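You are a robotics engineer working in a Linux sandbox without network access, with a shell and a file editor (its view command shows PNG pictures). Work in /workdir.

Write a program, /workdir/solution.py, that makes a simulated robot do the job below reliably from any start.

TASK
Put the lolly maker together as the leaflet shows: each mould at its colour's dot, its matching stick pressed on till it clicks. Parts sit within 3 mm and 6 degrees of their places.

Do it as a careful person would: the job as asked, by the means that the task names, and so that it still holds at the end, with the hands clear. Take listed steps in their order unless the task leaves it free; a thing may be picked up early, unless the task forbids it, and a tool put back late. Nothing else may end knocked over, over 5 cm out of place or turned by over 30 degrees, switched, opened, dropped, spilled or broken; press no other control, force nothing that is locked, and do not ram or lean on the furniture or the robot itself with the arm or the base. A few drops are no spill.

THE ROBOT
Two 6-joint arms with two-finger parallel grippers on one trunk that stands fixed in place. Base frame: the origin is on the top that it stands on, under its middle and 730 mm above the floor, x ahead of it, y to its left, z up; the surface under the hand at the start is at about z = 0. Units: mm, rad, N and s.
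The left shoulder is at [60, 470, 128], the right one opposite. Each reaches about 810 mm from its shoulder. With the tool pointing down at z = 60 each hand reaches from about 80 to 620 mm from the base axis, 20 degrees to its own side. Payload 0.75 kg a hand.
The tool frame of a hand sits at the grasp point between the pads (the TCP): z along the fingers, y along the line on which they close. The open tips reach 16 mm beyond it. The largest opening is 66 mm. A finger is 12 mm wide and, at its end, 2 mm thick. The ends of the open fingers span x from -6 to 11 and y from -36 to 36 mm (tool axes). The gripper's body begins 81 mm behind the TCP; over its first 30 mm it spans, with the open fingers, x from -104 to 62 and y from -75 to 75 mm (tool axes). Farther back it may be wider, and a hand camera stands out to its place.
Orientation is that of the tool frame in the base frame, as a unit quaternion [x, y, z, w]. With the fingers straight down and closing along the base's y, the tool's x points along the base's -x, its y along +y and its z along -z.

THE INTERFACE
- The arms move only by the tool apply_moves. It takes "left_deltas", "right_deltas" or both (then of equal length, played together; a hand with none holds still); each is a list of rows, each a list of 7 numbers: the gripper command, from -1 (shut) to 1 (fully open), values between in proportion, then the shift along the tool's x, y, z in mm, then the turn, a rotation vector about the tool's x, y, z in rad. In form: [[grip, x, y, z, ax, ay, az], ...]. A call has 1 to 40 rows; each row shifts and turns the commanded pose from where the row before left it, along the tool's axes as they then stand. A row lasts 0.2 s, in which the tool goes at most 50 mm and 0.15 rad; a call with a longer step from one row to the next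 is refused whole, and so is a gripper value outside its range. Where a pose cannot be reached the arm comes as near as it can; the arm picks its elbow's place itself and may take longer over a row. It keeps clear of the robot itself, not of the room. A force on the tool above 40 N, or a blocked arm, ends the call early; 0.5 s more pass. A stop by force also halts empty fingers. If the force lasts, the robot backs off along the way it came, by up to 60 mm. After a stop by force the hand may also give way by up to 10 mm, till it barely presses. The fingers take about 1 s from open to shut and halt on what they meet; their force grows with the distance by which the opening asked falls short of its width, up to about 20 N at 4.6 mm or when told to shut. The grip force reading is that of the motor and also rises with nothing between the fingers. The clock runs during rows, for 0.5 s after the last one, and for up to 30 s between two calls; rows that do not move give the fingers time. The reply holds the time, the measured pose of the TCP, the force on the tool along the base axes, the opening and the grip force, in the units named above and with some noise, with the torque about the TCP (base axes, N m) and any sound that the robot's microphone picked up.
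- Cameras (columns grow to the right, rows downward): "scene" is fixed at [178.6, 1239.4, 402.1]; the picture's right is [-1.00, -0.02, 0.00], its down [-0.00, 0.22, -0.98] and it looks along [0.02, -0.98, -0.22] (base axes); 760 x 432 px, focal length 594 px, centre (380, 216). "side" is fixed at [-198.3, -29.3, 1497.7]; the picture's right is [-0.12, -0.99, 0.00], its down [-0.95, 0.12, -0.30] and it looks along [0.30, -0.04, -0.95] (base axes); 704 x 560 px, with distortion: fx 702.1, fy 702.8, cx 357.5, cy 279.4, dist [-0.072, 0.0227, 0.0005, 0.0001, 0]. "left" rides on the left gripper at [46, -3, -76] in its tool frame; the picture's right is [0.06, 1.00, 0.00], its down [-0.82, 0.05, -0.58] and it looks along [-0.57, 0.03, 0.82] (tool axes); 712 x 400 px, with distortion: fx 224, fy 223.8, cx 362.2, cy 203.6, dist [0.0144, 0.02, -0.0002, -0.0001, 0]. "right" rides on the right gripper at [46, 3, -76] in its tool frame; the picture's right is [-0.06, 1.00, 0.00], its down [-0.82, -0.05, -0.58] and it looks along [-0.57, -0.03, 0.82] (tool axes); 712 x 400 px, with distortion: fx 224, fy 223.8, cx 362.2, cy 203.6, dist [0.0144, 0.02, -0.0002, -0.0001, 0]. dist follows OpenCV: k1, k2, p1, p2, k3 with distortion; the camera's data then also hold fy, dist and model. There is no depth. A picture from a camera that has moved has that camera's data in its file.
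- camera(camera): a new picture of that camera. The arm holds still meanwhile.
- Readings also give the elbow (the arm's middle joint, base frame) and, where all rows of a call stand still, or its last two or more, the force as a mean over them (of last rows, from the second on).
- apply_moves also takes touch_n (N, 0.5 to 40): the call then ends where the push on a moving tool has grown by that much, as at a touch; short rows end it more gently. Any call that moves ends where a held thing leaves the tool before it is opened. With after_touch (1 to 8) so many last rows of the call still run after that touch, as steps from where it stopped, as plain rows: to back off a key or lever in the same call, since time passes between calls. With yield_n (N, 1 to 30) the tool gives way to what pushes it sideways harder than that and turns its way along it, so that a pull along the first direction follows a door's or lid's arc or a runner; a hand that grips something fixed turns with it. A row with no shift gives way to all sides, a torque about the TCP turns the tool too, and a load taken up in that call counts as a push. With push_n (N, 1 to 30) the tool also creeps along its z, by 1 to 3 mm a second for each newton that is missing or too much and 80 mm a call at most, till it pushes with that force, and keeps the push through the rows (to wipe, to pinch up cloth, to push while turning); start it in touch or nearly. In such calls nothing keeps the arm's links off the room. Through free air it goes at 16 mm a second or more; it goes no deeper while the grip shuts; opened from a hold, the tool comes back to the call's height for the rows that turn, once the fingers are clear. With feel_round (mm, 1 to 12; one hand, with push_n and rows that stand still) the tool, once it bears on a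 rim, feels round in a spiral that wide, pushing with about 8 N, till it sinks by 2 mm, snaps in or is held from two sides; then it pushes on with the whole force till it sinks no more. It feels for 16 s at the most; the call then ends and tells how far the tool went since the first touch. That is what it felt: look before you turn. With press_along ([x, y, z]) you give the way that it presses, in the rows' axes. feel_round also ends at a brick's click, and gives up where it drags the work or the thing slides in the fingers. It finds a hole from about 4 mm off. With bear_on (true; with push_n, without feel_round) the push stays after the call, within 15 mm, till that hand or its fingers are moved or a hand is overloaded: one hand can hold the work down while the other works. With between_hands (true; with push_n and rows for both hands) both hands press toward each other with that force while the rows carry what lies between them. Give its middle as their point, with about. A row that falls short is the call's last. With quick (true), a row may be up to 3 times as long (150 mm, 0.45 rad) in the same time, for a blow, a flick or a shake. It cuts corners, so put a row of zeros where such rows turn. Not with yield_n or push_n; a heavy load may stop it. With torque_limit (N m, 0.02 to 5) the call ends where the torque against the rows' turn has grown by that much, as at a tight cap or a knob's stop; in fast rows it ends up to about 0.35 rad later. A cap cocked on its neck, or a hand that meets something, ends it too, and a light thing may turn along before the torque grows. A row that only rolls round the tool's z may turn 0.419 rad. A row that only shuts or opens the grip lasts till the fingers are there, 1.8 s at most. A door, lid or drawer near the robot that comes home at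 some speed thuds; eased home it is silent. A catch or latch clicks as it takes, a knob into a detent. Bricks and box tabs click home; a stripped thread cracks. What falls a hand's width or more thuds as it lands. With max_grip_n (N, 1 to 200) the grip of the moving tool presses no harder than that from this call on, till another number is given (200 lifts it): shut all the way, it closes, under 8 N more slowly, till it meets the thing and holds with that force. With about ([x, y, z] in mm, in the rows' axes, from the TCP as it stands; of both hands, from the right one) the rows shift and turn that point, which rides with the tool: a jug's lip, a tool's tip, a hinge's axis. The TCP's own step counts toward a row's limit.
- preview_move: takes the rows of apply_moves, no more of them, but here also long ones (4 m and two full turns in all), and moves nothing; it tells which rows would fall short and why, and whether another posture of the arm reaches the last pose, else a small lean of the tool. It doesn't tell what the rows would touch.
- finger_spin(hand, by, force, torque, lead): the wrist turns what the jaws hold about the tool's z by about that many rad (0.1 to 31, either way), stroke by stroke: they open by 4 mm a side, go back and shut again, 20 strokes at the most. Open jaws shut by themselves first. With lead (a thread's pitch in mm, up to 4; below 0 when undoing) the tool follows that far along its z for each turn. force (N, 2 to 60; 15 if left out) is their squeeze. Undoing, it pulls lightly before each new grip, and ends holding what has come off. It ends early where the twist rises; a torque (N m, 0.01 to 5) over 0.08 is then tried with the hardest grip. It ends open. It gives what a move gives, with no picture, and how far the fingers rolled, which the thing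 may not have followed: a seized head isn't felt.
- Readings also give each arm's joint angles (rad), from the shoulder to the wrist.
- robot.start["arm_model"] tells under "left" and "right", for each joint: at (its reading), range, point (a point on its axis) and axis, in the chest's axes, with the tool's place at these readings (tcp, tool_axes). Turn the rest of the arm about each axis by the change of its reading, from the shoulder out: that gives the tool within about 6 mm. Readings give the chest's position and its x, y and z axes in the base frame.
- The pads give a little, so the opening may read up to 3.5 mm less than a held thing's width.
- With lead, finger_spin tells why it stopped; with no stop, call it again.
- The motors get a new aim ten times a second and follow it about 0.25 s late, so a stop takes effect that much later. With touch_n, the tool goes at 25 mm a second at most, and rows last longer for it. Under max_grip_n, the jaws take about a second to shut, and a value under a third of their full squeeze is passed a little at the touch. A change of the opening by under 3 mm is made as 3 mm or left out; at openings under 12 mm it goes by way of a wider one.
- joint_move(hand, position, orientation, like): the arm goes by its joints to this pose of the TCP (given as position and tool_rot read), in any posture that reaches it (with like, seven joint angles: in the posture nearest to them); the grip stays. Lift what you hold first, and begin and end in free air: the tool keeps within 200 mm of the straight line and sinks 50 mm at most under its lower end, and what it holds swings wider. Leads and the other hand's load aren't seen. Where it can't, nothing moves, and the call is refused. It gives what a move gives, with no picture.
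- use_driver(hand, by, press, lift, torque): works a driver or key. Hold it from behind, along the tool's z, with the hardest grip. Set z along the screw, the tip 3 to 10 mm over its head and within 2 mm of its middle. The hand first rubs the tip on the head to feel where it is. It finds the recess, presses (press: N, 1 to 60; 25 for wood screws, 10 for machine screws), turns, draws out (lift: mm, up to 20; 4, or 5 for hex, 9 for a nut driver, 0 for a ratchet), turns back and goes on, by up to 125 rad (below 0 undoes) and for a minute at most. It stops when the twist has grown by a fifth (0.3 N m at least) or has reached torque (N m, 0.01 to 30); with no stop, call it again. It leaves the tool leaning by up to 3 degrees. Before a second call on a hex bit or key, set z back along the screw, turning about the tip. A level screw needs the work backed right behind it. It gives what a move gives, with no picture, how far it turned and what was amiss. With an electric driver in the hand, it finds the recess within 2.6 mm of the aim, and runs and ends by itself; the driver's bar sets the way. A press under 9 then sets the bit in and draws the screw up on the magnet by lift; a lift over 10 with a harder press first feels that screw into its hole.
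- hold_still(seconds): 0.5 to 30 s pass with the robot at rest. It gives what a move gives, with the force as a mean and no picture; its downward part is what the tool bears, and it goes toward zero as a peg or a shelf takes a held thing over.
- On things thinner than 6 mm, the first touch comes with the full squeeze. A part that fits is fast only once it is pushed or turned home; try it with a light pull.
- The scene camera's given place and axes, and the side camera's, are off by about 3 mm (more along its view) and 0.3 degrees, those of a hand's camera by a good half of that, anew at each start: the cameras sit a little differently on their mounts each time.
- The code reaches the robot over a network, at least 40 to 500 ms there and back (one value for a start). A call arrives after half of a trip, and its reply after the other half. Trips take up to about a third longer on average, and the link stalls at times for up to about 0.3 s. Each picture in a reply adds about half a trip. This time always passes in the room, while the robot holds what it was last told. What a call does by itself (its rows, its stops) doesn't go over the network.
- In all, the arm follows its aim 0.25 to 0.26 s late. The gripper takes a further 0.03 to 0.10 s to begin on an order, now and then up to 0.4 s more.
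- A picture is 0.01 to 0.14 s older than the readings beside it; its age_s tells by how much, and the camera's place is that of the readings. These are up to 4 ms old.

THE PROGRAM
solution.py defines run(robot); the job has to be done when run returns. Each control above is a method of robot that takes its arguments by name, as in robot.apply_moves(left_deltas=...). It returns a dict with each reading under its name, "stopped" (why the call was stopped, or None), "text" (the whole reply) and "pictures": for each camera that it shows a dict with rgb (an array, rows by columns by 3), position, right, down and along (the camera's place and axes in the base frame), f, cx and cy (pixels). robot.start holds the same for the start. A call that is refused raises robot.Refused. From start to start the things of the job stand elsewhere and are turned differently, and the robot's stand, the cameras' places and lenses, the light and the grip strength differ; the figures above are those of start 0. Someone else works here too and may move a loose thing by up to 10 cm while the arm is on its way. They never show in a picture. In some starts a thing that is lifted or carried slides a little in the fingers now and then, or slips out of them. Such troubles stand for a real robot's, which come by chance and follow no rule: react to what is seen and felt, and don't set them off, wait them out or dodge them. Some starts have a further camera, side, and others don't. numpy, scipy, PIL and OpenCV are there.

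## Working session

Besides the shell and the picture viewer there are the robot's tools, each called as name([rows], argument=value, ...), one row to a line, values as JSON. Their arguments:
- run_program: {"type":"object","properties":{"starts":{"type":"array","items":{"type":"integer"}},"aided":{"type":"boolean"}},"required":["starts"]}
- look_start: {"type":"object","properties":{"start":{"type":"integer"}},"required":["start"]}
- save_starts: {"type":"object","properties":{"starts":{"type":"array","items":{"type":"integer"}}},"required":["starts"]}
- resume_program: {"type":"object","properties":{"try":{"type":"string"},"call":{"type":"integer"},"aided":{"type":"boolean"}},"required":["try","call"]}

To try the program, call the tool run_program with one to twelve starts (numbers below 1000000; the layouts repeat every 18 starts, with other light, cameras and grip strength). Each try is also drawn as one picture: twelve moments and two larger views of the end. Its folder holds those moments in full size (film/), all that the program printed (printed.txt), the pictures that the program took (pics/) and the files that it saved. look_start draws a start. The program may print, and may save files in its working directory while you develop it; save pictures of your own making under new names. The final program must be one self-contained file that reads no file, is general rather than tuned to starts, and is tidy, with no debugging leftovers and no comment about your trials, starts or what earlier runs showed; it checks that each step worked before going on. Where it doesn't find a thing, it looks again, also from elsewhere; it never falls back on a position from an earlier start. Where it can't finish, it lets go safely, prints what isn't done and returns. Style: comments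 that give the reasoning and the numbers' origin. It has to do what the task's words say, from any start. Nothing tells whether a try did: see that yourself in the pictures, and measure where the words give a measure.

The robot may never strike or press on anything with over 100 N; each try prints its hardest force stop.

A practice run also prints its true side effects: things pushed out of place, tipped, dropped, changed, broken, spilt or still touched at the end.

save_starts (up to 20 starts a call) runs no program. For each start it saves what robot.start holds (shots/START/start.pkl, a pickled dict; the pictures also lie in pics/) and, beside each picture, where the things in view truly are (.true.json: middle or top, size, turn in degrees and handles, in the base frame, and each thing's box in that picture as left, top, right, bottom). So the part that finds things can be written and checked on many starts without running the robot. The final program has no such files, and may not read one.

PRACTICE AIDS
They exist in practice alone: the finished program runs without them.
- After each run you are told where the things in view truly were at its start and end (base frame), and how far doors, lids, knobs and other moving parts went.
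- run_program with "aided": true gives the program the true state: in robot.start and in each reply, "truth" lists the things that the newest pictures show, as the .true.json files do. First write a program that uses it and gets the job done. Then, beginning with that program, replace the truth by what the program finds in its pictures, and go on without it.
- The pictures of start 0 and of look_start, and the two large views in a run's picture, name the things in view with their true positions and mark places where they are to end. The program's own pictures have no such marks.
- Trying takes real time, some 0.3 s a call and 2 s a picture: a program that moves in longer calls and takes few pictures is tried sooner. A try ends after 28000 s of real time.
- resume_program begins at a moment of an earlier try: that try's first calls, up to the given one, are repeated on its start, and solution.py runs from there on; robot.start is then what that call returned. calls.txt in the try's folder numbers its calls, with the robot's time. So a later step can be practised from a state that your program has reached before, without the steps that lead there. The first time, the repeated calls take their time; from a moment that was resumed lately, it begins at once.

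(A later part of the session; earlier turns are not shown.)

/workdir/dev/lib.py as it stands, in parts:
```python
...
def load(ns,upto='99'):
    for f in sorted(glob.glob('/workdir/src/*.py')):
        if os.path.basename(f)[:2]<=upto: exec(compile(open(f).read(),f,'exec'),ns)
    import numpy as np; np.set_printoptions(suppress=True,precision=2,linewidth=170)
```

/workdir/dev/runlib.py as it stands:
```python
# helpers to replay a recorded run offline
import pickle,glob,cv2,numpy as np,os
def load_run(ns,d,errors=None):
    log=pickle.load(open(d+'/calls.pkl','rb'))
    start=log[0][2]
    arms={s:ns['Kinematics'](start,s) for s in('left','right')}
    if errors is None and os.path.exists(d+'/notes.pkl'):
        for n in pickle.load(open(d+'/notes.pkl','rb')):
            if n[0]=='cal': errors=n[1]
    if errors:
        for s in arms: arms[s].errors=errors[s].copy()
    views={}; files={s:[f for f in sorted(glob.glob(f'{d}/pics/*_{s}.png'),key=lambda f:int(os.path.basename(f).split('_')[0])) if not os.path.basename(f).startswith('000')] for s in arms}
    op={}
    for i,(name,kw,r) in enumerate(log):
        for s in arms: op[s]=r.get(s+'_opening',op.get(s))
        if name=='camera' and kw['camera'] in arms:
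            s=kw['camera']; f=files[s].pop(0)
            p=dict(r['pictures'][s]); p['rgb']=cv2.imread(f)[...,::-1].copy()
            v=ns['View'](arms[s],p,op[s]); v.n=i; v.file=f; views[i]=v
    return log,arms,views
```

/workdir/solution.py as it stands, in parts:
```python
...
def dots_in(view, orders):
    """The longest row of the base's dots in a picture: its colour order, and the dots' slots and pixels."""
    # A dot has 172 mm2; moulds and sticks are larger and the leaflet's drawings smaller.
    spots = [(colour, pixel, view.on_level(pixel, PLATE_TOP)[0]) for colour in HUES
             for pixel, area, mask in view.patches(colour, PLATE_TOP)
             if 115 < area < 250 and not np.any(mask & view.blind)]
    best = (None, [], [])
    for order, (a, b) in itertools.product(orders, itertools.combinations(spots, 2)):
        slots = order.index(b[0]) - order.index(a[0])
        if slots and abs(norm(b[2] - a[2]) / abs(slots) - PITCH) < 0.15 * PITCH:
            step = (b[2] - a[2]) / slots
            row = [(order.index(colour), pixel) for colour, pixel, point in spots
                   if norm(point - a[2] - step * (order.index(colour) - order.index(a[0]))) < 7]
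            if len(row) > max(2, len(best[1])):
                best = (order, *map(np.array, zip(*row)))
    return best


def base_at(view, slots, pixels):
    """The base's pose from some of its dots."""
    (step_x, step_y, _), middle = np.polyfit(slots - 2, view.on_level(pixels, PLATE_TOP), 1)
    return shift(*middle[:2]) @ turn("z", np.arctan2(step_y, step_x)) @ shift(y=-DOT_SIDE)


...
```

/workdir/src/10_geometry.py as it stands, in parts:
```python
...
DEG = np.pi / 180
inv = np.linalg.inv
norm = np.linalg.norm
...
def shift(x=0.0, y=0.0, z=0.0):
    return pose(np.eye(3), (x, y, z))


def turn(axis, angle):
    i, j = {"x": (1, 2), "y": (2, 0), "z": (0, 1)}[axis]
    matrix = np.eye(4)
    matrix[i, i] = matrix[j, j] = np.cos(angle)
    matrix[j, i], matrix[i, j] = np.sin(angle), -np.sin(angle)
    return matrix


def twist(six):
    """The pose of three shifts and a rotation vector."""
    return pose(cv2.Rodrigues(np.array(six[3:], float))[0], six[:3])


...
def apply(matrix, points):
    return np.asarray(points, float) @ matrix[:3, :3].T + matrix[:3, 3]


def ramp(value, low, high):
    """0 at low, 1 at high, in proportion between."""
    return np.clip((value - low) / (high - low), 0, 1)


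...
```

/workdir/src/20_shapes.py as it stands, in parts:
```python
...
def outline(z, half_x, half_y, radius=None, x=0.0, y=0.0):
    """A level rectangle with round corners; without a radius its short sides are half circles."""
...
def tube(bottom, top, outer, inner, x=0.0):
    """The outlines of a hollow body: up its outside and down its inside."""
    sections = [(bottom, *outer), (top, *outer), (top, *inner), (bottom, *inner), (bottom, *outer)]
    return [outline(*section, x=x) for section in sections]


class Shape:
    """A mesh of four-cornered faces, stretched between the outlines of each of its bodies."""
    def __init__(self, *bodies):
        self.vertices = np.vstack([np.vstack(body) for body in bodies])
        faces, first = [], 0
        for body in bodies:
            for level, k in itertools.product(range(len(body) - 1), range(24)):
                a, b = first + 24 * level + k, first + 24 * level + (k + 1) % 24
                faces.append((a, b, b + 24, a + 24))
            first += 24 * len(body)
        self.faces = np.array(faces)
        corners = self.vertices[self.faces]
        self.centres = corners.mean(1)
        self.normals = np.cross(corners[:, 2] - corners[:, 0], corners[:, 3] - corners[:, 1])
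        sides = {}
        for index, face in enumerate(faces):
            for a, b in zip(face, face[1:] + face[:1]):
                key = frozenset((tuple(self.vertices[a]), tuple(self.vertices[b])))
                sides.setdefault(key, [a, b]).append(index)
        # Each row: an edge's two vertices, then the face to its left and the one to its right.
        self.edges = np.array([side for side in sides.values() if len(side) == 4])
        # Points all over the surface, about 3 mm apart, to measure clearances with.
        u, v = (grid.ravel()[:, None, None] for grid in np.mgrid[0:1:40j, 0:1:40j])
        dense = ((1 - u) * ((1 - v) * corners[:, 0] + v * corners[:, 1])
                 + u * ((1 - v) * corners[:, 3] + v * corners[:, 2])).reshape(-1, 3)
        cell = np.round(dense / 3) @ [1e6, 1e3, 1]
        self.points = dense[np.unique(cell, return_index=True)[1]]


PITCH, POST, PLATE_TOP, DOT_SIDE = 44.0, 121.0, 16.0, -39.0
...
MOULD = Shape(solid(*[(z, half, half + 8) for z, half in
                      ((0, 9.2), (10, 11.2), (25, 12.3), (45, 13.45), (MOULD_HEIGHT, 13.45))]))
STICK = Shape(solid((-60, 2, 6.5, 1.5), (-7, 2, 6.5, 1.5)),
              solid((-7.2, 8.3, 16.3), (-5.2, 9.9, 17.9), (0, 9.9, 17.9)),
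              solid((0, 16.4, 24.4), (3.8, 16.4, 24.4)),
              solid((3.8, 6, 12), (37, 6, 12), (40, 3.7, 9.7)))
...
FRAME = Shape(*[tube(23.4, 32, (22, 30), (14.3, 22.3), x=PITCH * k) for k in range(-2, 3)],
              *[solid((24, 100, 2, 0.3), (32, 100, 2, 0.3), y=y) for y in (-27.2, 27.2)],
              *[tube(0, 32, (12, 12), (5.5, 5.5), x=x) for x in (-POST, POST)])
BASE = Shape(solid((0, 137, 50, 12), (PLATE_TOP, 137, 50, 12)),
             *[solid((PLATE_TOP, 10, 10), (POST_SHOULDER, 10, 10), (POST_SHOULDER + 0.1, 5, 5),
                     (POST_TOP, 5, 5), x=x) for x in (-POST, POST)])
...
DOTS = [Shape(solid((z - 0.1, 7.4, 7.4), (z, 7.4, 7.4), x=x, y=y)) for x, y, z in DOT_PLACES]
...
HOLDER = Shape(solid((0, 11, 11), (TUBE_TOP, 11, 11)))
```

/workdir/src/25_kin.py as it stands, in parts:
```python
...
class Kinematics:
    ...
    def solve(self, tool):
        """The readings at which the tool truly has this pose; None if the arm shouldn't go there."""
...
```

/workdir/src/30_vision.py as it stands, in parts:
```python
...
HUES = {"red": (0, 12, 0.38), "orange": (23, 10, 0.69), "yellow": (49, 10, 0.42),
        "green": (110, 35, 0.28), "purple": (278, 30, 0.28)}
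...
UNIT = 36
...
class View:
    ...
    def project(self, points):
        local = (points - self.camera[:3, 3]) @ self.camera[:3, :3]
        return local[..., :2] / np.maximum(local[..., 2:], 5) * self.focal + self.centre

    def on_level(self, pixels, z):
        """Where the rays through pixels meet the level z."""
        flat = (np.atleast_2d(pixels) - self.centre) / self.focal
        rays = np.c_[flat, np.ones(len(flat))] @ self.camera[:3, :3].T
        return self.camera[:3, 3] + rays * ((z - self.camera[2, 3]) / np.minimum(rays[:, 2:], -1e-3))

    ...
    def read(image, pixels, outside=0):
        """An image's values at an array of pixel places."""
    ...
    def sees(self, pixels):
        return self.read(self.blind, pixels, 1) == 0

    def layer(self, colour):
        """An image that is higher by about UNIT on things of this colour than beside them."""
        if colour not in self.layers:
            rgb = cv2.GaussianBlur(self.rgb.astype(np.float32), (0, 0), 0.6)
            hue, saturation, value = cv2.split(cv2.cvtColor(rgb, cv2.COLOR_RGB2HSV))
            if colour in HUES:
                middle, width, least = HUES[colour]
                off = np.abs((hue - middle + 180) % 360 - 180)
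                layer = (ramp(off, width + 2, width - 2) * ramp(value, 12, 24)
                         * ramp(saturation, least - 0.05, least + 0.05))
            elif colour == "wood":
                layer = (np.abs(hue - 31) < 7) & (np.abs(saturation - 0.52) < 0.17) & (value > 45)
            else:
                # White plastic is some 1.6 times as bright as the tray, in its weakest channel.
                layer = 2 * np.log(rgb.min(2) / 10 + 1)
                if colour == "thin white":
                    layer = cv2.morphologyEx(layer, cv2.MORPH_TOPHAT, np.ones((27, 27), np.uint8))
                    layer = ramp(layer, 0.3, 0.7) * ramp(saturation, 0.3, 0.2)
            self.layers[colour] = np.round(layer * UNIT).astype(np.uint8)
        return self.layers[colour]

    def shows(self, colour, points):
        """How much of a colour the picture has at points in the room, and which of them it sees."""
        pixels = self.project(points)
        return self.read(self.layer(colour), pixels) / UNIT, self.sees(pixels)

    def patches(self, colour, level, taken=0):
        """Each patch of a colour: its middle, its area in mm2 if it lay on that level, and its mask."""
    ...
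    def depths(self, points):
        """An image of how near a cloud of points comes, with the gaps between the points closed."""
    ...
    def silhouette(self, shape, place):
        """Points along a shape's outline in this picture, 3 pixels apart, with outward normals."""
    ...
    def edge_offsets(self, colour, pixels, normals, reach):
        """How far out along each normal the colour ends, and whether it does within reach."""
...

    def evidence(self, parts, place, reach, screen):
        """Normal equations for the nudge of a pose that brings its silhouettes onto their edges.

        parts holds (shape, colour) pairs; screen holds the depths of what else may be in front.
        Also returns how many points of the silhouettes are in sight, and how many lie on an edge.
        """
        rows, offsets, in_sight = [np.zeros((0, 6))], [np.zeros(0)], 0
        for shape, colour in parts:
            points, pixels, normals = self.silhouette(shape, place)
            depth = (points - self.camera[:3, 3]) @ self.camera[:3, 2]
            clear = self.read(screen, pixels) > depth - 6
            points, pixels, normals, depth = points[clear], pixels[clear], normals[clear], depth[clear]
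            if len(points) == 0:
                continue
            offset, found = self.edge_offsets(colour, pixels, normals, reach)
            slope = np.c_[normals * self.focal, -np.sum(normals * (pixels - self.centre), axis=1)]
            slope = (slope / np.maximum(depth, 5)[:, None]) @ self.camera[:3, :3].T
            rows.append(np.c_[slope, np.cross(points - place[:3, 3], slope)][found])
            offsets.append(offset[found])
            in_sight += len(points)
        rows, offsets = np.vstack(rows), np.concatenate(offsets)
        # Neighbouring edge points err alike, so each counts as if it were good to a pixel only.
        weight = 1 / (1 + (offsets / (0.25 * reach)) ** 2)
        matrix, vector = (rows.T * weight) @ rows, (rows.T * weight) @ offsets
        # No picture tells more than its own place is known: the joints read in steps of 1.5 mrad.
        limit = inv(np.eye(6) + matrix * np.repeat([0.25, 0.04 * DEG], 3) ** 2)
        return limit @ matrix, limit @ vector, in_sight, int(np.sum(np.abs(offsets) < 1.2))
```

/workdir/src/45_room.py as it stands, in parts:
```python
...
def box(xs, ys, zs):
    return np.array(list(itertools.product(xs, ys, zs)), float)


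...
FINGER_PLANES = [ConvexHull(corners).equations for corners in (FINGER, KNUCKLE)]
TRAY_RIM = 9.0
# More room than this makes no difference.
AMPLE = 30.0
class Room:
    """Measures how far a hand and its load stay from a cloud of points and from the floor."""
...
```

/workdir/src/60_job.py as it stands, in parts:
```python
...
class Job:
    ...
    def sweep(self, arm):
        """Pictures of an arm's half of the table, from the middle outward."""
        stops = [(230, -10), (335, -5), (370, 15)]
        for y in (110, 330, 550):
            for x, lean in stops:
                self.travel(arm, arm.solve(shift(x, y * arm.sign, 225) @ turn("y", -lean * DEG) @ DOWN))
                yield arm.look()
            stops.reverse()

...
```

View /workdir/v/t.png

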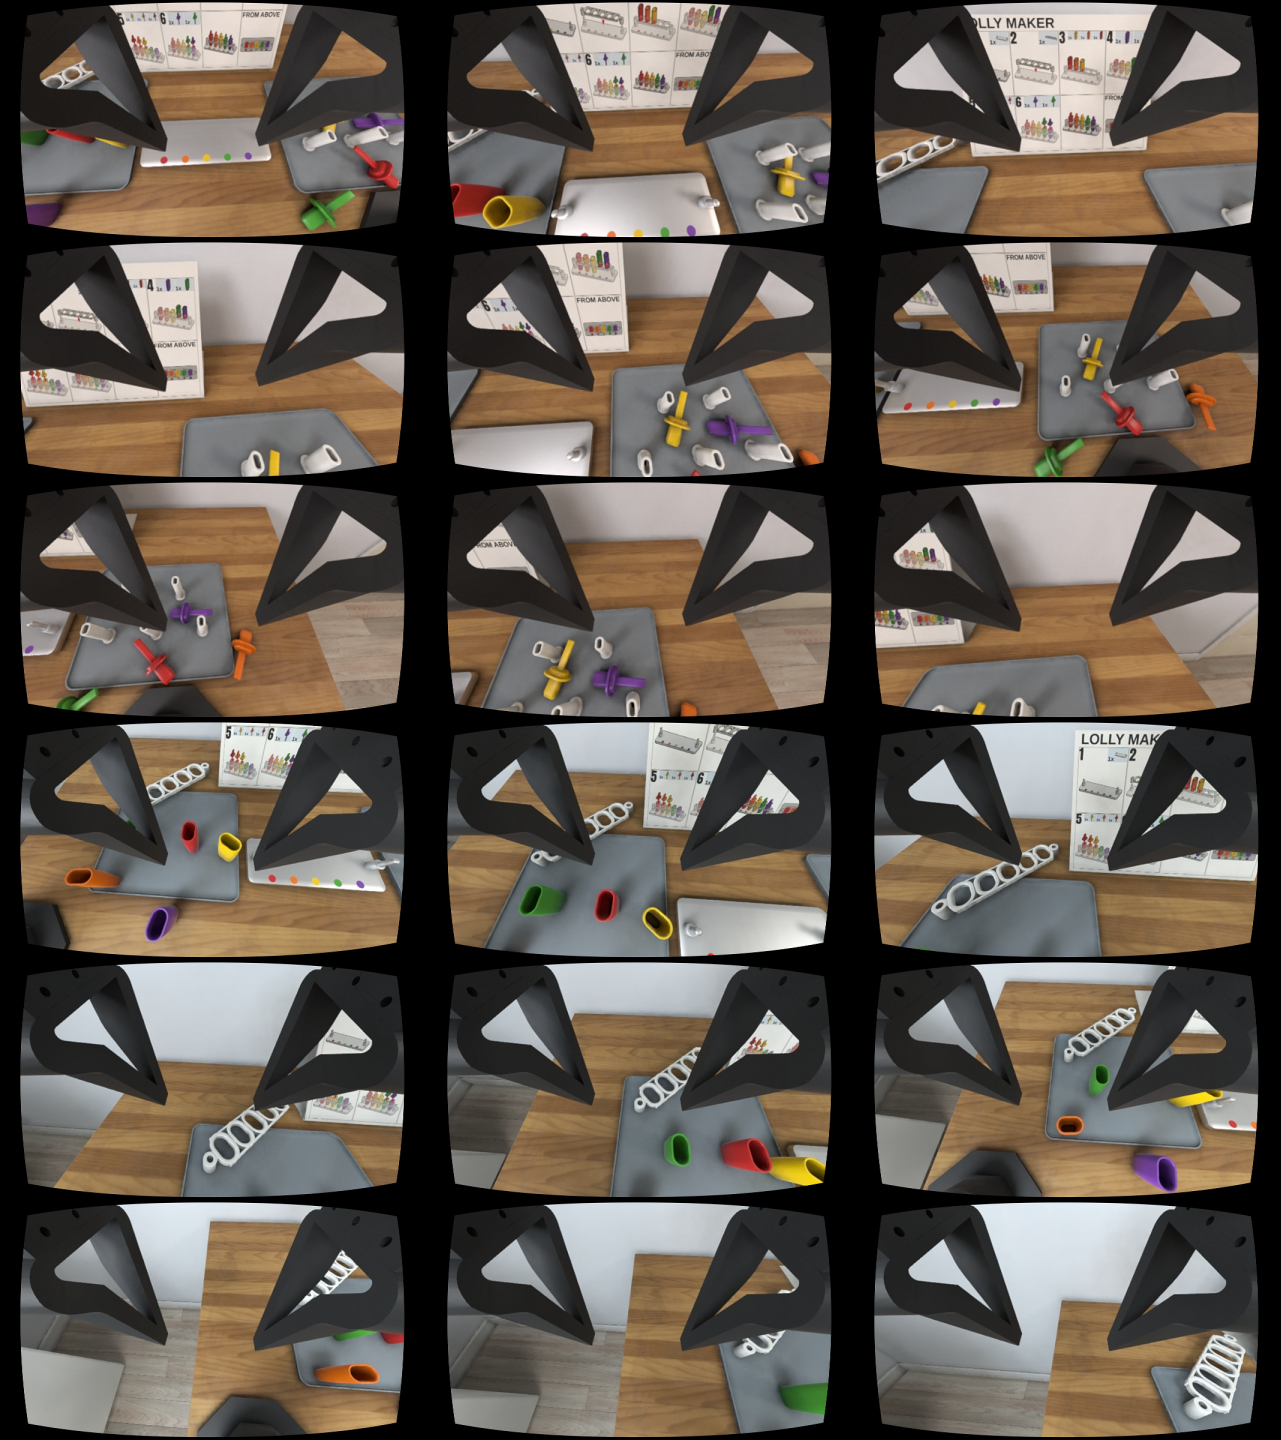

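```bash
cd /workdir
python3 - <<'EOF'
s=open('src/20_shapes.py').read()
s=s.replace("""        self.vertices = np.vstack([np.vstack(body) for body in bodies])
""","""        self.bodies = [np.vstack(body) for body in bodies]
        self.vertices = np.vstack(self.bodies)
""")
s=s.replace("""        self.points = dense[np.unique(cell, return_index=True)[1]]
""","""        self.points = dense[np.unique(cell, return_index=True)[1]]
        self.middle = self.points.mean(0)
""")
s+='''# The trays are 320 x 280 mm. The leaflet leans back from its lower edge, which is its origin.
TRAY_HALF, TRAY_FLOOR, TRAY_RIM = np.array([140.0, 160.0]), 5.0, 9.0
RIM = Shape(tube(TRAY_RIM - 1, TRAY_RIM, (*TRAY_HALF, 12), (*(TRAY_HALF - 5), 8)))
LEAFLET_TOP = 265.0
LEAFLET = np.array([(0.56 * z, y, z) for z in np.arange(0, LEAFLET_TOP + 6, 6) for y in np.arange(-222, 223, 6)])
'''
open('src/20_shapes.py','w').write(s)

s=open('src/45_room.py').read()
s=s.replace("TRAY_RIM = 9.0\n","")
open('src/45_room.py','w').write(s)

s=open('src/30_vision.py').read()
a=s.index("    def evidence(")
s=s[:a]+'''    def evidence(self, parts, place, pivot, reach, screen):
        """Normal equations for the twist about a pivot that brings silhouettes onto their edges.

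        parts holds (shape, colour) pairs; screen holds the depths of what else may be in front.
        Also returns how many points of the silhouettes are in sight, and how many lie on an edge.
        """
        rows, offsets, in_sight = [np.zeros((0, 6))], [np.zeros(0)], 0
        for shape, colour in parts:
            points, pixels, normals = self.silhouette(shape, place)
            depth = (points - self.camera[:3, 3]) @ self.camera[:3, 2]
            clear = self.read(screen, pixels) > depth - 6
            points, pixels, normals, depth = points[clear], pixels[clear], normals[clear], depth[clear]
            if len(points) == 0:
                continue
            offset, found = self.edge_offsets(colour, pixels, normals, reach)
            slope = np.c_[normals * self.focal, -np.sum(normals * (pixels - self.centre), axis=1)]
            slope = (slope / np.maximum(depth, 5)[:, None]) @ self.camera[:3, :3].T @ pivot[:3, :3]
            rows.append(np.c_[slope, np.cross(apply(inv(pivot), points), slope)][found])
            offsets.append(offset[found])
            in_sight += len(points)
        rows, offsets = np.vstack(rows), np.concatenate(offsets)
        # Neighbouring edge points err alike, so each counts as if it were good to a pixel only.
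        weight = 1 / (1 + (offsets / (0.25 * reach)) ** 2)
        matrix, vector = (rows.T * weight) @ rows, (rows.T * weight) @ offsets
        # No picture tells more than its own place is known: the joints read in steps of 1.5 mrad.
        limit = inv(np.eye(6) + matrix * np.repeat([0.25, 0.04 * DEG], 3) ** 2)
        return limit @ matrix, limit @ vector, in_sight, int(np.sum(np.abs(offsets) < 1.2))

    def votes(self, colour, taken):
        """Per pixel: 1 for a colour, -1 for the ground, about 0 for whatever could hide that colour."""
        hiding = np.max([self.layer(other) for other in (*HUES, "thin white") if other != colour], axis=0)
        votes = np.minimum((2.0 * self.layer(colour) + 0.75 * hiding) / UNIT - 1, 1).astype(np.float32)
        votes[(self.blind | taken) > 0] = 0
        return votes

    def poll(self, votes, shape, place):
        """The sum of the votes that a shape covers, in mm2."""
        bodies = [np.round(self.project(apply(place, body[::2]))).astype(np.int32) for body in shape.bodies]
        low = np.clip(np.min([body.min(0) for body in bodies], axis=0), 0, self.size - 1)
        high = np.clip(np.max([body.max(0) for body in bodies], axis=0) + 1, low + 1, self.size)
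        mask = np.zeros((high - low)[::-1], np.uint8)
        for body in bodies:
            cv2.fillConvexPoly(mask, cv2.convexHull((body - low).astype(np.int32)), 1)
        depth = (apply(place, shape.middle) - self.camera[:3, 3]) @ self.camera[:3, 2]
        return np.sum(votes[low[1]:high[1], low[0]:high[0]] * mask) * depth ** 2 / self.focal.prod()

'''
open('src/30_vision.py','w').write(s)
EOF
cat > src/50_scene.py <<'EOF'

# ------------------------------------------------------------------------------------------------
# What is where on the table.
# ------------------------------------------------------------------------------------------------

# The table is mapped in cells of 2.5 mm.
CELL, MAP_CORNER, MAP_SIZE = 2.5, np.array([20.0, -780.0]), (272, 624)
CELLS = np.dstack([*(MAP_CORNER[:, None, None] + CELL * np.indices(MAP_SIZE)), np.zeros(MAP_SIZE)])
# Nothing stands higher than a stick in its holder, but for the leaflet at the back of the table.
TALLEST = 120.0
# The robot's own camera pole, and the foot plate and turret of each arm.
ROBOT = np.vstack([outline(z, radius, radius, x=x, y=y)
                   for x, y, radius, top in ((0, 0, 50, 500), (60, 470, 105, 20), (60, 470, 75, 190),
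                                             (60, -470, 105, 20), (60, -470, 75, 190))
                   for z in np.arange(top, 0, -15)])
# How things come to rest, as tilts about y. A stick lies on its cap and its handle or its blade.
ATTITUDES = {"mould": np.array([0, 90]) * DEG, "stick": np.array([0, 108, 77]) * DEG}
SHAPES = {"base": BASE, "frame": FRAME, "mould": MOULD, "stick": STICK}


def spread(x, y, z, about_x, about_y, about_z):
    return np.array([x, y, z, about_x * DEG, about_y * DEG, about_z * DEG])


def flat_pose(x, y, heading):
    return shift(x, y) @ turn("z", heading)


def dots_in(view, orders):
    """The longest row of the base's dots in a picture: its colour order, and the dots' slots and pixels."""
    # A dot has 172 mm2, of which blur can leave a third in its full colour.
    spots = [(colour, pixel, view.on_level(pixel, PLATE_TOP)[0]) for colour in HUES
             for pixel, area, mask in view.patches(colour, PLATE_TOP)
             if 50 < area < 250 and not np.any(mask & view.blind)]
    best = (None, [], [])
    for order, (a, b) in itertools.product(orders, itertools.combinations(spots, 2)):
        slots = order.index(b[0]) - order.index(a[0])
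        if slots and abs(norm(b[2] - a[2]) / abs(slots) - PITCH) < 0.15 * PITCH:
            step = (b[2] - a[2]) / slots
            row = [(order.index(colour), pixel) for colour, pixel, point in spots
                   if norm(point - a[2] - step * (order.index(colour) - order.index(a[0]))) < 7]
            if len(row) > max(2, len(best[1])):
                best = (order, *map(np.array, zip(*row)))
    return best


def base_at(view, slots, pixels):
    """The base's pose from some of its dots."""
    (step_x, step_y, _), middle = np.polyfit(slots - 2, view.on_level(pixels, PLATE_TOP), 1)
    return shift(*middle[:2]) @ turn("z", np.arctan2(step_y, step_x)) @ shift(y=-DOT_SIDE)


def overhead(views, colour, z):
    """A map of a colour at a height, from all pictures that see it, the nearer ones counting more."""
    total, weights = np.zeros(MAP_SIZE), np.zeros(MAP_SIZE)
    for view in views:
        values, seen = view.shows(colour, CELLS + [0, 0, z])
        weight = seen * (300 / norm(CELLS + [0, 0, z] - view.camera[:3, 3], axis=2)) ** 3
        total, weights = total + weight * values, weights + weight
    return np.divide(total, weights, out=np.full(MAP_SIZE, np.nan), where=weights > 0.05)


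def best_match(chart, inside, beside, headings, allowed=True):
    """The level pose at which a map is highest over some points against others, and by how much."""
    chart = np.nan_to_num(chart - np.nanmedian(chart)).astype(np.float32)
    half = int(max(norm(points[:, :2], axis=1).max() for points in (inside, beside)) / CELL) + 2
    best = (-np.inf, None)
    for heading in headings:
        kernel = np.zeros((2 * half + 1,) * 2, np.float32)
        for points, sign in ((inside, 1), (beside, -1)):
            cells = np.round(apply(turn("z", heading), points)[:, :2] / CELL).astype(int) + half
            np.add.at(kernel, tuple(cells.T), sign / len(points))
        scores = np.where(allowed, cv2.filter2D(chart, -1, kernel, borderType=cv2.BORDER_CONSTANT), -np.inf)
        if scores.max() > best[0]:
            best = (scores.max(), flat_pose(*CELLS.reshape(-1, 3)[scores.argmax(), :2], heading))
    return best


def field(low_x, high_x, half_y, hole=(0, 0, 0)):
    """Points that fill a level rectangle, but for a smaller one given in the same way."""
    x, y = np.mgrid[low_x:high_x:2.0, -half_y:half_y:2.0].reshape(2, -1) + 1
    return np.c_[x, y, 0 * x][(x < hole[0]) | (x > hole[1]) | (np.abs(y) > hole[2])]


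class Thing:
    def __init__(self, kind, colour="white"):
        self.kind, self.colour, self.shape = kind, colour, SHAPES[kind]
        self.name = kind if colour == "white" else f"{colour} {kind}"
        self.parts = [(self.shape, colour)]
        self.place = None

    def points(self):
        return apply(self.place, self.shape.points)

    def middle(self):
        return apply(self.place, self.shape.middle)


class Scene:
    def __init__(self):
        self.base, self.frame = Thing("base"), Thing("frame")
        self.moulds, self.sticks = [], []
        self.fixtures, self.trays, self.before_leaflet = ROBOT, [], None

    def set_order(self, order):
        self.order = order
        self.moulds, self.sticks = ([Thing(kind, colour) for colour in order] for kind in ("mould", "stick"))
        self.base.parts = list(zip(DOTS, order))

    def others(self, *but):
        return [thing for thing in (self.base, self.frame, *self.moulds, *self.sticks)
                if thing.place is not None and thing not in but]

    def cloud(self, *but):
        return np.vstack([self.fixtures] + [thing.points() for thing in self.others(*but)])

    def floor(self, points):
        """How high the floor is under points; before the survey, how high things there may be."""
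        if self.before_leaflet is None:
            return np.interp(points[:, 0], (490, 580), (TALLEST, LEAFLET_TOP))
        level = np.zeros(len(points))
        for tray in self.trays:
            level[(np.abs(apply(inv(tray), points)[:, :2]) < TRAY_HALF).all(1)] = TRAY_FLOOR
        return level

    def room(self, *but):
        return Room(self.cloud(*but), self.floor)

    def twins(self, thing):
        return [other for other in self.others(thing) if other.colour == thing.colour != "white"]

    def fit(self, thing, views, guess, doubt, pivot=None, reach=6):
        """Fits a thing's pose to pictures, from a guess that may be off by doubt about a pivot.

        Returns the pose, how many points of its outline are in sight, and what share lies on edges.
        """
        pivot = shift(*apply(guess, thing.shape.middle)) if pivot is None else pivot
        cloud, screens = self.cloud(thing), []
        for view in views:
            screens.append(view.depths(cloud))
            # No edge shows against a thing of the same colour, even if that is behind.
            for twin in self.twins(thing):
                screens[-1][view.depths(twin.points()) < 1000] = 0
        moved, place = np.zeros(6), guess
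        for reach in (reach, reach, max(0.7 * reach, 3), 3, 3, 2):
            matrix, vector, in_sight, on_edge = map(sum, zip(*(
                view.evidence(thing.parts, place, pivot @ shift(*moved[:3]), reach, screen)
                for view, screen in zip(views, screens))))
            moved += np.linalg.solve(matrix + np.diag(doubt ** -2.0), vector - moved / doubt ** 2)
            place = pivot @ twist(moved) @ inv(pivot) @ guess
        return place, in_sight, on_edge / max(in_sight, 1)

    @staticmethod
    def best_views(views, point, count):
        """The pictures that show most of the space round a point, the near ones first."""
        ball = point + box(*[(-25, 0, 25)] * 3)
        worth = [view.sees(view.project(ball)).mean() ** 2 / norm(view.camera[:3, 3] - point) for view in views]
        return [views[k] for k in np.argsort(worth)[::-1][:count] if worth[k] > 0.2 / 600]

    def seeds(self, views, votes, colour):
        """Points where the rays through a colour's patches meet that colour in other pictures too."""
        found = []
        for view in views:
            for pixel, area, _ in view.patches(colour, 20, taken=votes[view] == 0):
                ray = np.vstack([view.on_level(pixel, z) for z in np.arange(8, 135, 4)])
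                support = sum(other.read(votes[other], other.project(ray)) for other in views)
                point = ray[np.argmax(np.convolve(support, np.ones(5), "same"))]
                cell = np.round((point[:2] - MAP_CORNER) / CELL).astype(int)
                on_table = np.all((cell >= 0) & (cell < MAP_SIZE)) and self.before_leaflet[tuple(cell)]
                if area > 250 and support.max() > 1.5 and on_table:
                    found.append((support.max(), point))
        seeds = []
        for _, point in sorted(found, key=lambda seed: -seed[0]):
            if all(norm(point - seed) > 25 for seed in seeds):
                seeds.append(point)
        return seeds[:5]

    def find_coloured(self, thing, views):
        """Tries a mould or stick in each attitude and heading at each patch of its colour."""
        votes = {view: view.votes(thing.colour, sum(view.depths(twin.points()) < 1000 for twin in self.twins(thing)))
                 for view in views}

        def poll(place, near):
            return np.mean([view.poll(votes[view], thing.shape, place) for view in near])

        tries = []
        for seed in self.seeds(views, votes, thing.colour):
            near = self.best_views(views, seed, 5)
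            for tilt in ATTITUDES[thing.kind] if len(near) > 1 else ():
                places = [shift(*seed) @ turn("z", heading) @ turn("y", tilt) @ shift(*-thing.shape.middle)
                          for heading in np.arange(0, 360 if tilt else 180, 20) * DEG]
                score, place = max(((poll(place, near), place) for place in places), key=lambda pair: pair[0])
                for step in (8, 8, 8, 4, 4, 2, 2):
                    for six in np.diag([1, 1, 1, 0, 0, 2 * DEG])[[0, 1, 2, 5]] * step:
                        middle = shift(*apply(place, thing.shape.middle))
                        for other in (middle @ twist(way * six) @ inv(middle) @ place for way in (1, -1)):
                            score, place = max((score, place), (poll(other, near), other), key=lambda pair: pair[0])
                tries.append((score, place, near))
        fits = []
        for _, place, near in sorted(tries, key=lambda one: -one[0])[:3]:
            place, in_sight, share = self.fit(thing, near, place, spread(8, 8, 8, 12, 12, 15))
            if in_sight > 40 and share > 0.5:
                fits.append((poll(place, near) * share, place))
        return max(fits, key=lambda pair: pair[0])[1] if fits else None

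    def find_frame(self, views):
        top = FRAME.points[FRAME.points[:, 2] > 31.5]
        around = field(-140, 140, 42)
        around = around[cKDTree(top[:, :2]).query(around[:, :2])[0] > 5]
        _, place = best_match(overhead(views, "thin white", 33), top, around, np.arange(0, 180, 3) * DEG,
                              self.before_leaflet)
        place = shift(z=3) @ place
        near = {view for x in (-100, 0, 100) for view in self.best_views(views, apply(place, (x, 0, 25)), 3)}
        place, in_sight, share = self.fit(self.frame, list(near), place, spread(6, 6, 4, 3, 2, 3), reach=4)
        return place if share > 0.5 else None

    def find_fixtures(self, views):
        """Maps what is only in the way: the leaflet, the two trays and the sticks' holders."""
        _, leaflet = best_match(overhead(views, "white", 0), field(0, 70, 210), field(-30, 70, 240, (0, 70, 210)),
                                np.arange(-15, 16, 2) * DEG, CELLS[..., 0] > 380)
        depth, across, _ = np.moveaxis(apply(inv(leaflet), CELLS), 2, 0)
        self.before_leaflet = (depth < -5) | (np.abs(across) > 215)
        not_wood = 1 - overhead(views, "wood", 3)
        inside = (-TRAY_HALF[0], *TRAY_HALF)
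        self.trays = [best_match(not_wood, field(*inside, np.multiply(inside, 0.8)), field(*np.multiply(inside, 1.1), inside),
                                 np.arange(-20, 21, 2) * DEG, self.before_leaflet & (side * CELLS[..., 1] > 100))[1]
                      for side in (1, -1)]
        # A holder is white at every height.
        white = np.min([cv2.GaussianBlur(np.nan_to_num(overhead(views, "thin white", z)), (0, 0), 2)
                        for z in (25, 45, 65)], axis=0)
        self.white = white
        peaks = CELLS[(white > 0.35) & (white == cv2.dilate(white, np.ones((11, 11), np.uint8))) & self.before_leaflet]
        self.holders = peaks[self.floor(peaks) > 0]
        self.fixtures = np.vstack([ROBOT, apply(leaflet, LEAFLET), *(apply(tray, RIM.points) for tray in self.trays),
                                   *(HOLDER.points + holder for holder in self.holders)])
        self.leaflet = leaflet

EOF
cat > dev/truth.py <<'EOF'
import numpy as np
def true_pose(ns,t):
    """pose of our origin from a truth entry"""
    n=t['name']; sh,tu=ns['shift'],ns['turn']; D=np.pi/180
    off={'stick':-10,'mould':41,'frame':16,'base':32}
    k=[k for k in off if k in n and 'tray' not in n]
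    if not k: return None,None
    k=k[0]
    col=[c for c in ns['HUES'] if c in n]
    return (f'{col[0]} {k}' if col else k), sh(*t['centre'])@tu('z',t['yaw']*D)@tu('y',t.get('tilt',0)*D)@sh(z=-off[k])
def truths(ns,log,upto=None):
    T={}
    for name,kw,r in log[:upto]:
        for t in r.get('truth',[]) or []:
            n,p=true_pose(ns,t)
            T[n or t['name']]=p if n else t
    return T
def err(ns,thing,place,true):
    if place is None: return 'NONE'
    m=thing.shape.middle; d=ns['apply'](place,m)-ns['apply'](true,m)
    ax=np.degrees(np.arccos(np.clip(place[:3,2]@true[:3,2],-1,1)))
    ro=np.degrees(np.arccos(np.clip(abs(place[:3,1]@true[:3,1]),0,1)))
    return f'{d[0]:.1f},{d[1]:.1f},{d[2]:.1f} ax{ax:.1f} ro{ro:.1f}'
EOF
cat > dev/p1.py <<'EOF'
import sys,time; sys.path.insert(0,'dev'); import lib,runlib,truth; lib.load(globals())
tiles=[]
for d in sys.argv[1:]:
    log,arms,views=runlib.load_run(globals(),d)
    vs=list(views.values())[-18:]
    T=truth.truths(globals(),log)
    sc=Scene(); sc.set_order(tuple(HUES)); t0=time.time()
    sc.find_fixtures(vs); print(d,'fixtures',round(time.time()-t0,1))
    for k,v in T.items():
        if isinstance(v,dict): print('   ',k,v['centre'],v['yaw'])
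    for p in [sc.leaflet]+sc.trays: print('   ',p[:2,3],np.degrees(np.arctan2(p[1,0],p[0,0])).round())
    print('   holders',sc.holders[:,:2].tolist())
    t0=time.time(); sc.frame.place=sc.find_frame(vs); print('  frame',truth.err(globals(),sc.frame,sc.frame.place,T['frame']),round(time.time()-t0,1))
    for th in sc.moulds+sc.sticks:
        t0=time.time(); th.place=sc.find_coloured(th,vs); print('  ',th.name,truth.err(globals(),th,th.place,T[th.name]),round(time.time()-t0,1))
    tiles.append((sc.white.clip(0,1)*255).astype(np.uint8)[::-1,::-1])
cv2.imwrite('v/t.png',np.vstack(tiles))
EOF
python3 dev/p1.py runs/008_start14
```

```text
runs/008_start14 fixtures 2.1
    lolly maker parts tray [330.0, 215.0, 5.0] -90.0
    lolly maker leaflet [595.0, -100.0, 133.0] -90.0
    lolly maker fittings tray [309.0, -431.0, 36.0] -89.0
    [ 497.5 -107.5] -1.0
    [335. 210.] -2.0
    [ 307.5 -435. ] 0.0
   holders [[172.5, -422.5], [200.0, 302.5], [207.5, 352.5], [252.5, -332.5], [260.0, -530.0], [260.0, -427.5], [297.5, -425.0], [342.5, -490.0], [342.5, -382.5], [385.0, 320.0], [402.5, 282.5], [412.5, 322.5], [432.5, 252.5], [435.0, 295.0], [442.5, 232.5], [465.0, 205.0], [475.0, 250.0]]
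  frame 4.2,-6.5,-0.2 ax0.8 ro0.9 0.8
   red mould 2.8,-5.3,0.2 ax0.3 ro1.5 0.7
   orange mould 3.1,-1.9,-1.5 ax1.2 ro0.9 0.2
   yellow mould 2.1,-5.5,-1.1 ax0.3 ro1.5 0.4
   green mould 4.0,-5.2,0.6 ax1.0 ro1.4 0.3
   purple mould 2.1,-4.5,-1.7 ax0.3 ro1.4 0.3
   red stick -4.8,-4.3,0.5 ax0.6 ro1.6 0.3
   orange stick -7.1,-4.8,-0.5 ax1.2 ro1.3 0.3
   yellow stick -3.7,-6.5,-1.8 ax1.0 ro1.0 0.6
   green stick -2.1,-5.1,-1.5 ax1.7 ro4.2 0.2
   purple stick -5.4,-5.9,-1.7 ax1.0 ro0.6 0.4
```

```bash
cd /workdir && python3 dev/p1.py runs/008_start14 runs/008_start0 runs/008_start1 runs/008_start15 | grep -v "lolly\|^    \["| tail -42 | cut -c1-200
```

```text
   yellow stick -3.7,-6.5,-1.8 ax1.0 ro1.0 0.6
   green stick -2.1,-5.1,-1.5 ax1.7 ro4.2 0.2
   purple stick -5.4,-5.9,-1.7 ax1.0 ro0.6 0.4
runs/008_start0 fixtures 2.1
   holders [[185.0, -345.0], [185.0, -322.5], [187.5, -460.0], [187.5, -292.5], [197.5, 222.5], [197.5, 245.0], [202.5, 380.0], [210.0, 102.5], [255.0, 100.0], [257.5, -527.5], [257.5, -327.5], [265.0
  frame 2.0,-0.7,-1.1 ax0.3 ro0.1 0.8
   red mould 2.3,-0.4,-0.3 ax0.2 ro0.2 0.7
   orange mould 2.1,2.4,-2.7 ax0.7 ro1.5 0.3
   yellow mould 0.7,0.4,-1.3 ax0.3 ro2.3 0.3
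   green mould 2.7,-1.0,-0.2 ax1.2 ro1.1 0.4
   purple mould 1.8,0.4,-1.5 ax0.5 ro0.4 0.3
   red stick -3.7,0.2,0.6 ax1.5 ro2.8 0.3
   orange stick -3.8,0.4,0.3 ax0.4 ro1.7 0.3
   yellow stick -2.9,0.0,0.8 ax0.9 ro0.6 0.4
   green stick -3.1,0.1,-0.4 ax1.6 ro0.5 0.2
   purple stick -2.6,0.9,-0.0 ax0.4 ro0.2 0.3
runs/008_start1 fixtures 2.3
   holders [[192.5, 275.0], [210.0, -387.5], [285.0, -410.0], [285.0, -315.0], [287.5, -525.0], [302.5, -280.0], [370.0, -472.5], [375.0, -367.5], [385.0, 185.0], [385.0, 225.0], [385.0, 252.5], [397.
  frame -0.0,4.3,-1.4 ax0.2 ro0.6 0.9
   red mould 0.2,3.4,0.3 ax0.6 ro0.8 0.7
   orange mould -1.2,1.7,-0.0 ax3.1 ro3.3 0.2
   yellow mould 0.8,1.6,0.8 ax0.4 ro1.4 0.3
   green mould -0.2,3.1,0.3 ax0.3 ro0.5 0.4
   purple mould -0.7,1.6,0.1 ax1.3 ro2.3 0.2
   red stick 4.5,3.7,-0.1 ax1.3 ro1.3 0.3
   orange stick 5.9,3.2,0.2 ax2.2 ro1.2 0.3
   yellow stick 4.5,4.1,0.5 ax1.2 ro0.7 0.3
   green stick 2.9,3.9,1.0 ax0.9 ro0.6 0.4
   purple stick 5.8,5.2,0.5 ax0.6 ro1.8 0.3
runs/008_start15 fixtures 2.1
   holders [[182.5, -440.0], [190.0, -560.0], [190.0, -500.0], [217.5, -580.0], [222.5, -495.0], [255.0, -537.5], [270.0, -332.5], [272.5, -442.5], [347.5, -497.5], [355.0, -385.0], [407.5, 65.0], [42
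  frame -3.6,4.5,-1.0 ax0.2 ro1.0 0.8
   red mould -3.5,2.9,0.7 ax0.3 ro0.5 0.7
   orange mould -5.4,1.6,1.2 ax0.8 ro0.9 0.3
   yellow mould NONE 0.3
   green mould -5.4,2.8,0.8 ax0.5 ro2.2 0.3
   purple mould -4.8,0.6,1.2 ax0.7 ro1.2 0.3
   red stick 5.6,1.4,-1.7 ax0.9 ro0.8 0.6
   orange stick NONE 0.3
   yellow stick 3.9,4.2,-0.0 ax0.7 ro0.8 0.5
   green stick 2.7,0.9,-0.4 ax1.5 ro1.2 0.2
   purple stick 5.8,3.3,-1.2 ax1.8 ro3.3 0.5
```

View /workdir/v/t.png

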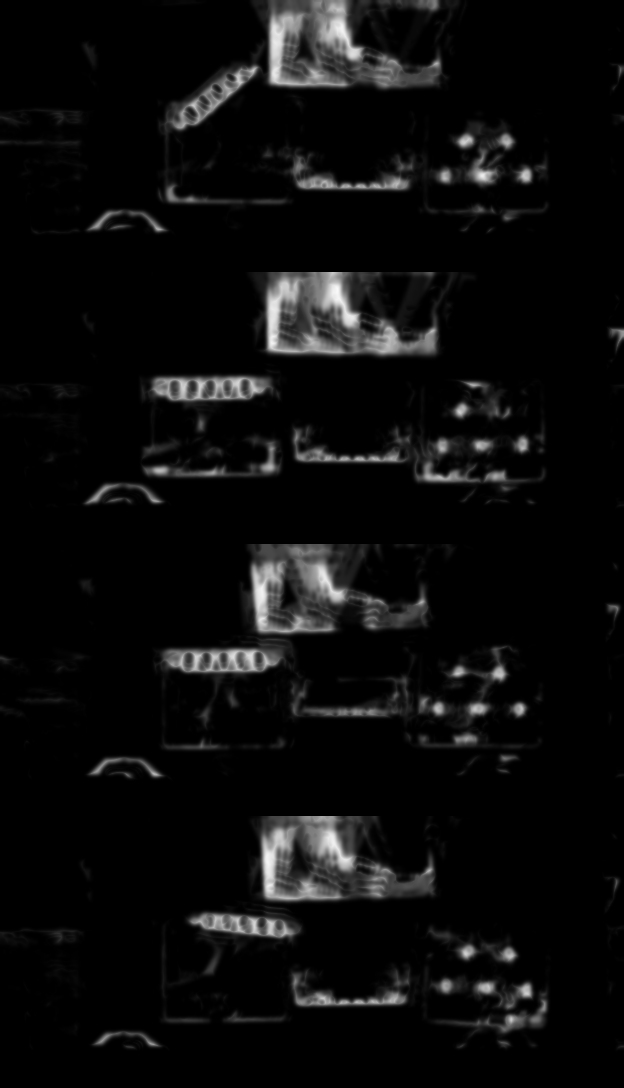

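```bash
cd /workdir && cat > dev/p2.py <<'EOF'
import sys,time; sys.path.insert(0,'dev'); import lib,runlib,truth; lib.load(globals())
d=sys.argv[1]
log,arms,views=runlib.load_run(globals(),d)
vs=list(views.values())[-18:]
T=truth.truths(globals(),log)
rows=[]
for name in sys.argv[2:]:
    p=T[name]; print(name,p[:3,3]); tiles=[]
    c=apply(p,SHAPES[name.split()[-1]].middle)
    for v in sorted(vs,key=lambda v:-(v.sees(v.project(c+box(*[(-25,0,25)]*3))).mean()))[:5]:
        u=v.project(c).round().astype(int)
        im=v.rgb.copy(); im[v.blind>0]//=2
        L=np.dstack([v.layer(name.split()[0])*7]*3).astype(np.uint8)
        t=[np.pad(i,((300,300),(300,300),(0,0)))[u[1]+250:u[1]+350,u[0]+240:u[0]+360] for i in (im,L)]
        if t[0].shape[:2]==(100,120): tiles.append(np.vstack(t))
    while len(tiles)<5: tiles.append(np.zeros((200,120,3),np.uint8))
    rows.append(np.hstack(tiles))
cv2.imwrite('v/t.png',cv2.resize(np.vstack(rows),None,fx=2,fy=2,interpolation=cv2.INTER_NEAREST)[...,::-1])
EOF
python3 dev/p2.py runs/008_start15 "yellow mould" "orange stick"
```

```text
yellow mould [150. 125.   0.]
orange stick [ 215.78 -543.09   21.91]
```

View /workdir/v/t.png

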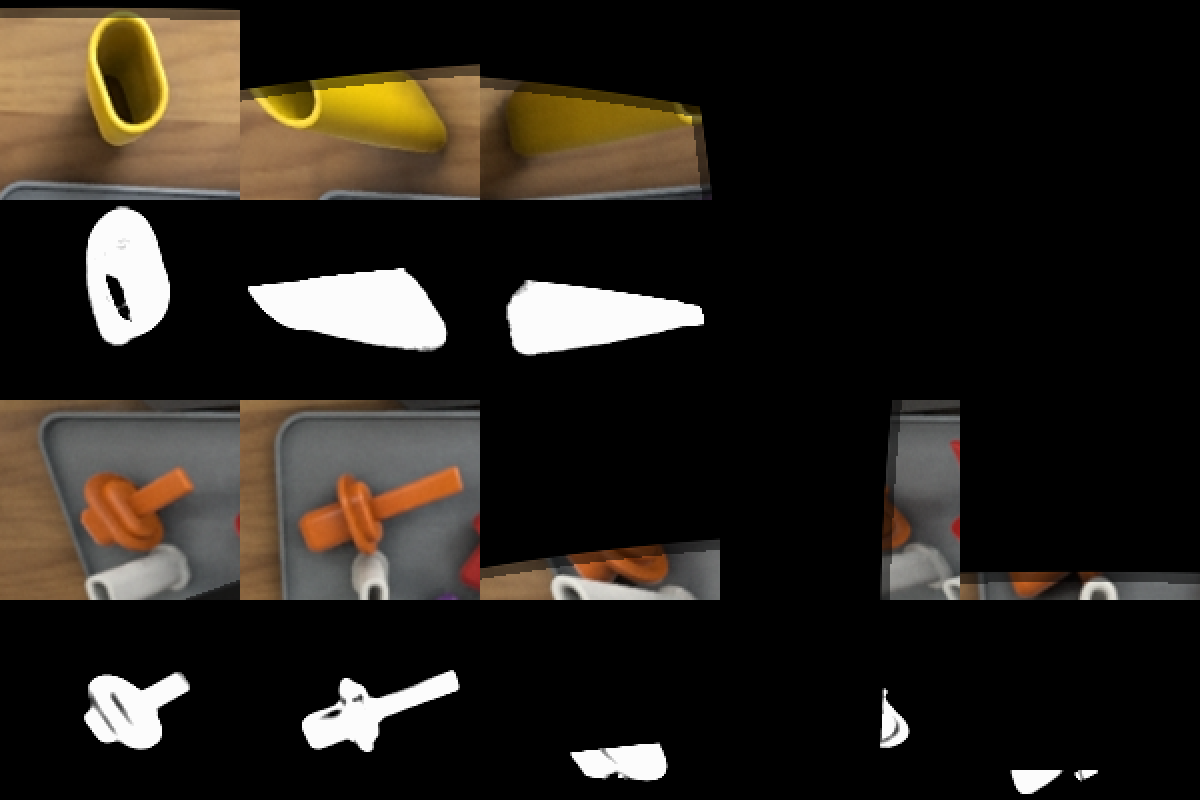

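```bash
cd /workdir && python3 - <<'EOF'
s=open('src/30_vision.py').read()
s=s.replace("""                         * ramp(saturation, least - 0.05, least + 0.05))
""","""                         * ramp(saturation, least - 0.05, least + 0.05))
                # Highlights leave thin pale streaks.
                layer = cv2.morphologyEx(layer, cv2.MORPH_CLOSE, np.ones((5, 5), np.uint8))
""")
open('src/30_vision.py','w').write(s)
s=open('src/60_job.py').read()
s=s.replace("stops = [(230, -10), (335, -5), (370, 15)]","stops = [(195, -25), (245, -8), (335, -5), (370, 15)]").replace("for y in (110, 330, 550):","for y in (90, 300, 510):")
open('src/60_job.py','w').write(s)
s=open('src/50_scene.py').read()
a=s.index("        # A holder is white at every height."); b=s.index("        self.holders =")
s=s[:a]+'''        # A holder is whiter than its tray at every height.
        white = np.min([cv2.GaussianBlur(np.nan_to_num(overhead(views, "white", z)), (0, 0), 1.5)
                        for z in (20, 40, 60)], axis=0)
        white -= np.median(white[(np.abs(apply(inv(self.trays[1]), CELLS)[..., :2]) < TRAY_HALF).all(2)])
        self.white = white
        peaks = CELLS[(white > 0.35) & (white == cv2.dilate(white, np.ones((11, 11), np.uint8))) & self.before_leaflet]
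        print([(p[:2].tolist(), round(float(w),2)) for p,w in zip(peaks,white[(white > 0.35) & (white == cv2.dilate(white, np.ones((11, 11), np.uint8))) & self.before_leaflet]) if p[1]<-250 and self.floor(p[None])>0])
'''+s[b:]
open('src/50_scene.py','w').write(s)
EOF
python3 dev/p1.py runs/008_start14 runs/008_start0 runs/008_start1 runs/008_start15 | grep "^\[\|NONE"| cut -c1-300
```

```text
[([207.5, -342.5], 0.39), ([210.0, -530.0], 0.42), ([252.5, -530.0], 0.84), ([252.5, -330.0], 0.94), ([257.5, -435.0], 0.85), ([342.5, -327.5], 0.36), ([345.0, -480.0], 0.97), ([347.5, -345.0], 0.37), ([350.0, -380.0], 0.95), ([390.0, -355.0], 0.43)]
[([202.5, -517.5], 0.5), ([252.5, -485.0], 0.44), ([257.5, -320.0], 0.72), ([260.0, -530.0], 0.87), ([260.0, -422.5], 0.86), ([310.0, -337.5], 0.46), ([317.5, -442.5], 0.49), ([327.5, -527.5], 0.46), ([337.5, -485.0], 0.41), ([337.5, -322.5], 0.45), ([340.0, -337.5], 0.44), ([340.0, -295.0], 0.36), 
[([212.5, -330.0], 0.4), ([215.0, -507.5], 0.47), ([257.5, -495.0], 0.53), ([277.5, -520.0], 1.03), ([280.0, -322.5], 0.71), ([282.5, -355.0], 0.38), ([285.0, -382.5], 0.37), ([287.5, -412.5], 0.95), ([335.0, -517.5], 0.45), ([370.0, -467.5], 0.99), ([380.0, -365.0], 0.74), ([415.0, -335.0], 0.36)]
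[([192.5, -467.5], 0.36), ([202.5, -372.5], 0.37), ([227.5, -337.5], 0.37), ([250.0, -370.0], 0.39), ([260.0, -530.0], 0.83), ([267.5, -430.0], 0.93), ([267.5, -332.5], 0.93), ([317.5, -345.0], 0.39), ([330.0, -540.0], 0.4), ([345.0, -352.5], 0.38), ([350.0, -492.5], 0.93), ([357.5, -390.0], 1.08)]
   yellow mould NONE 0.3
   orange stick NONE 0.3
```

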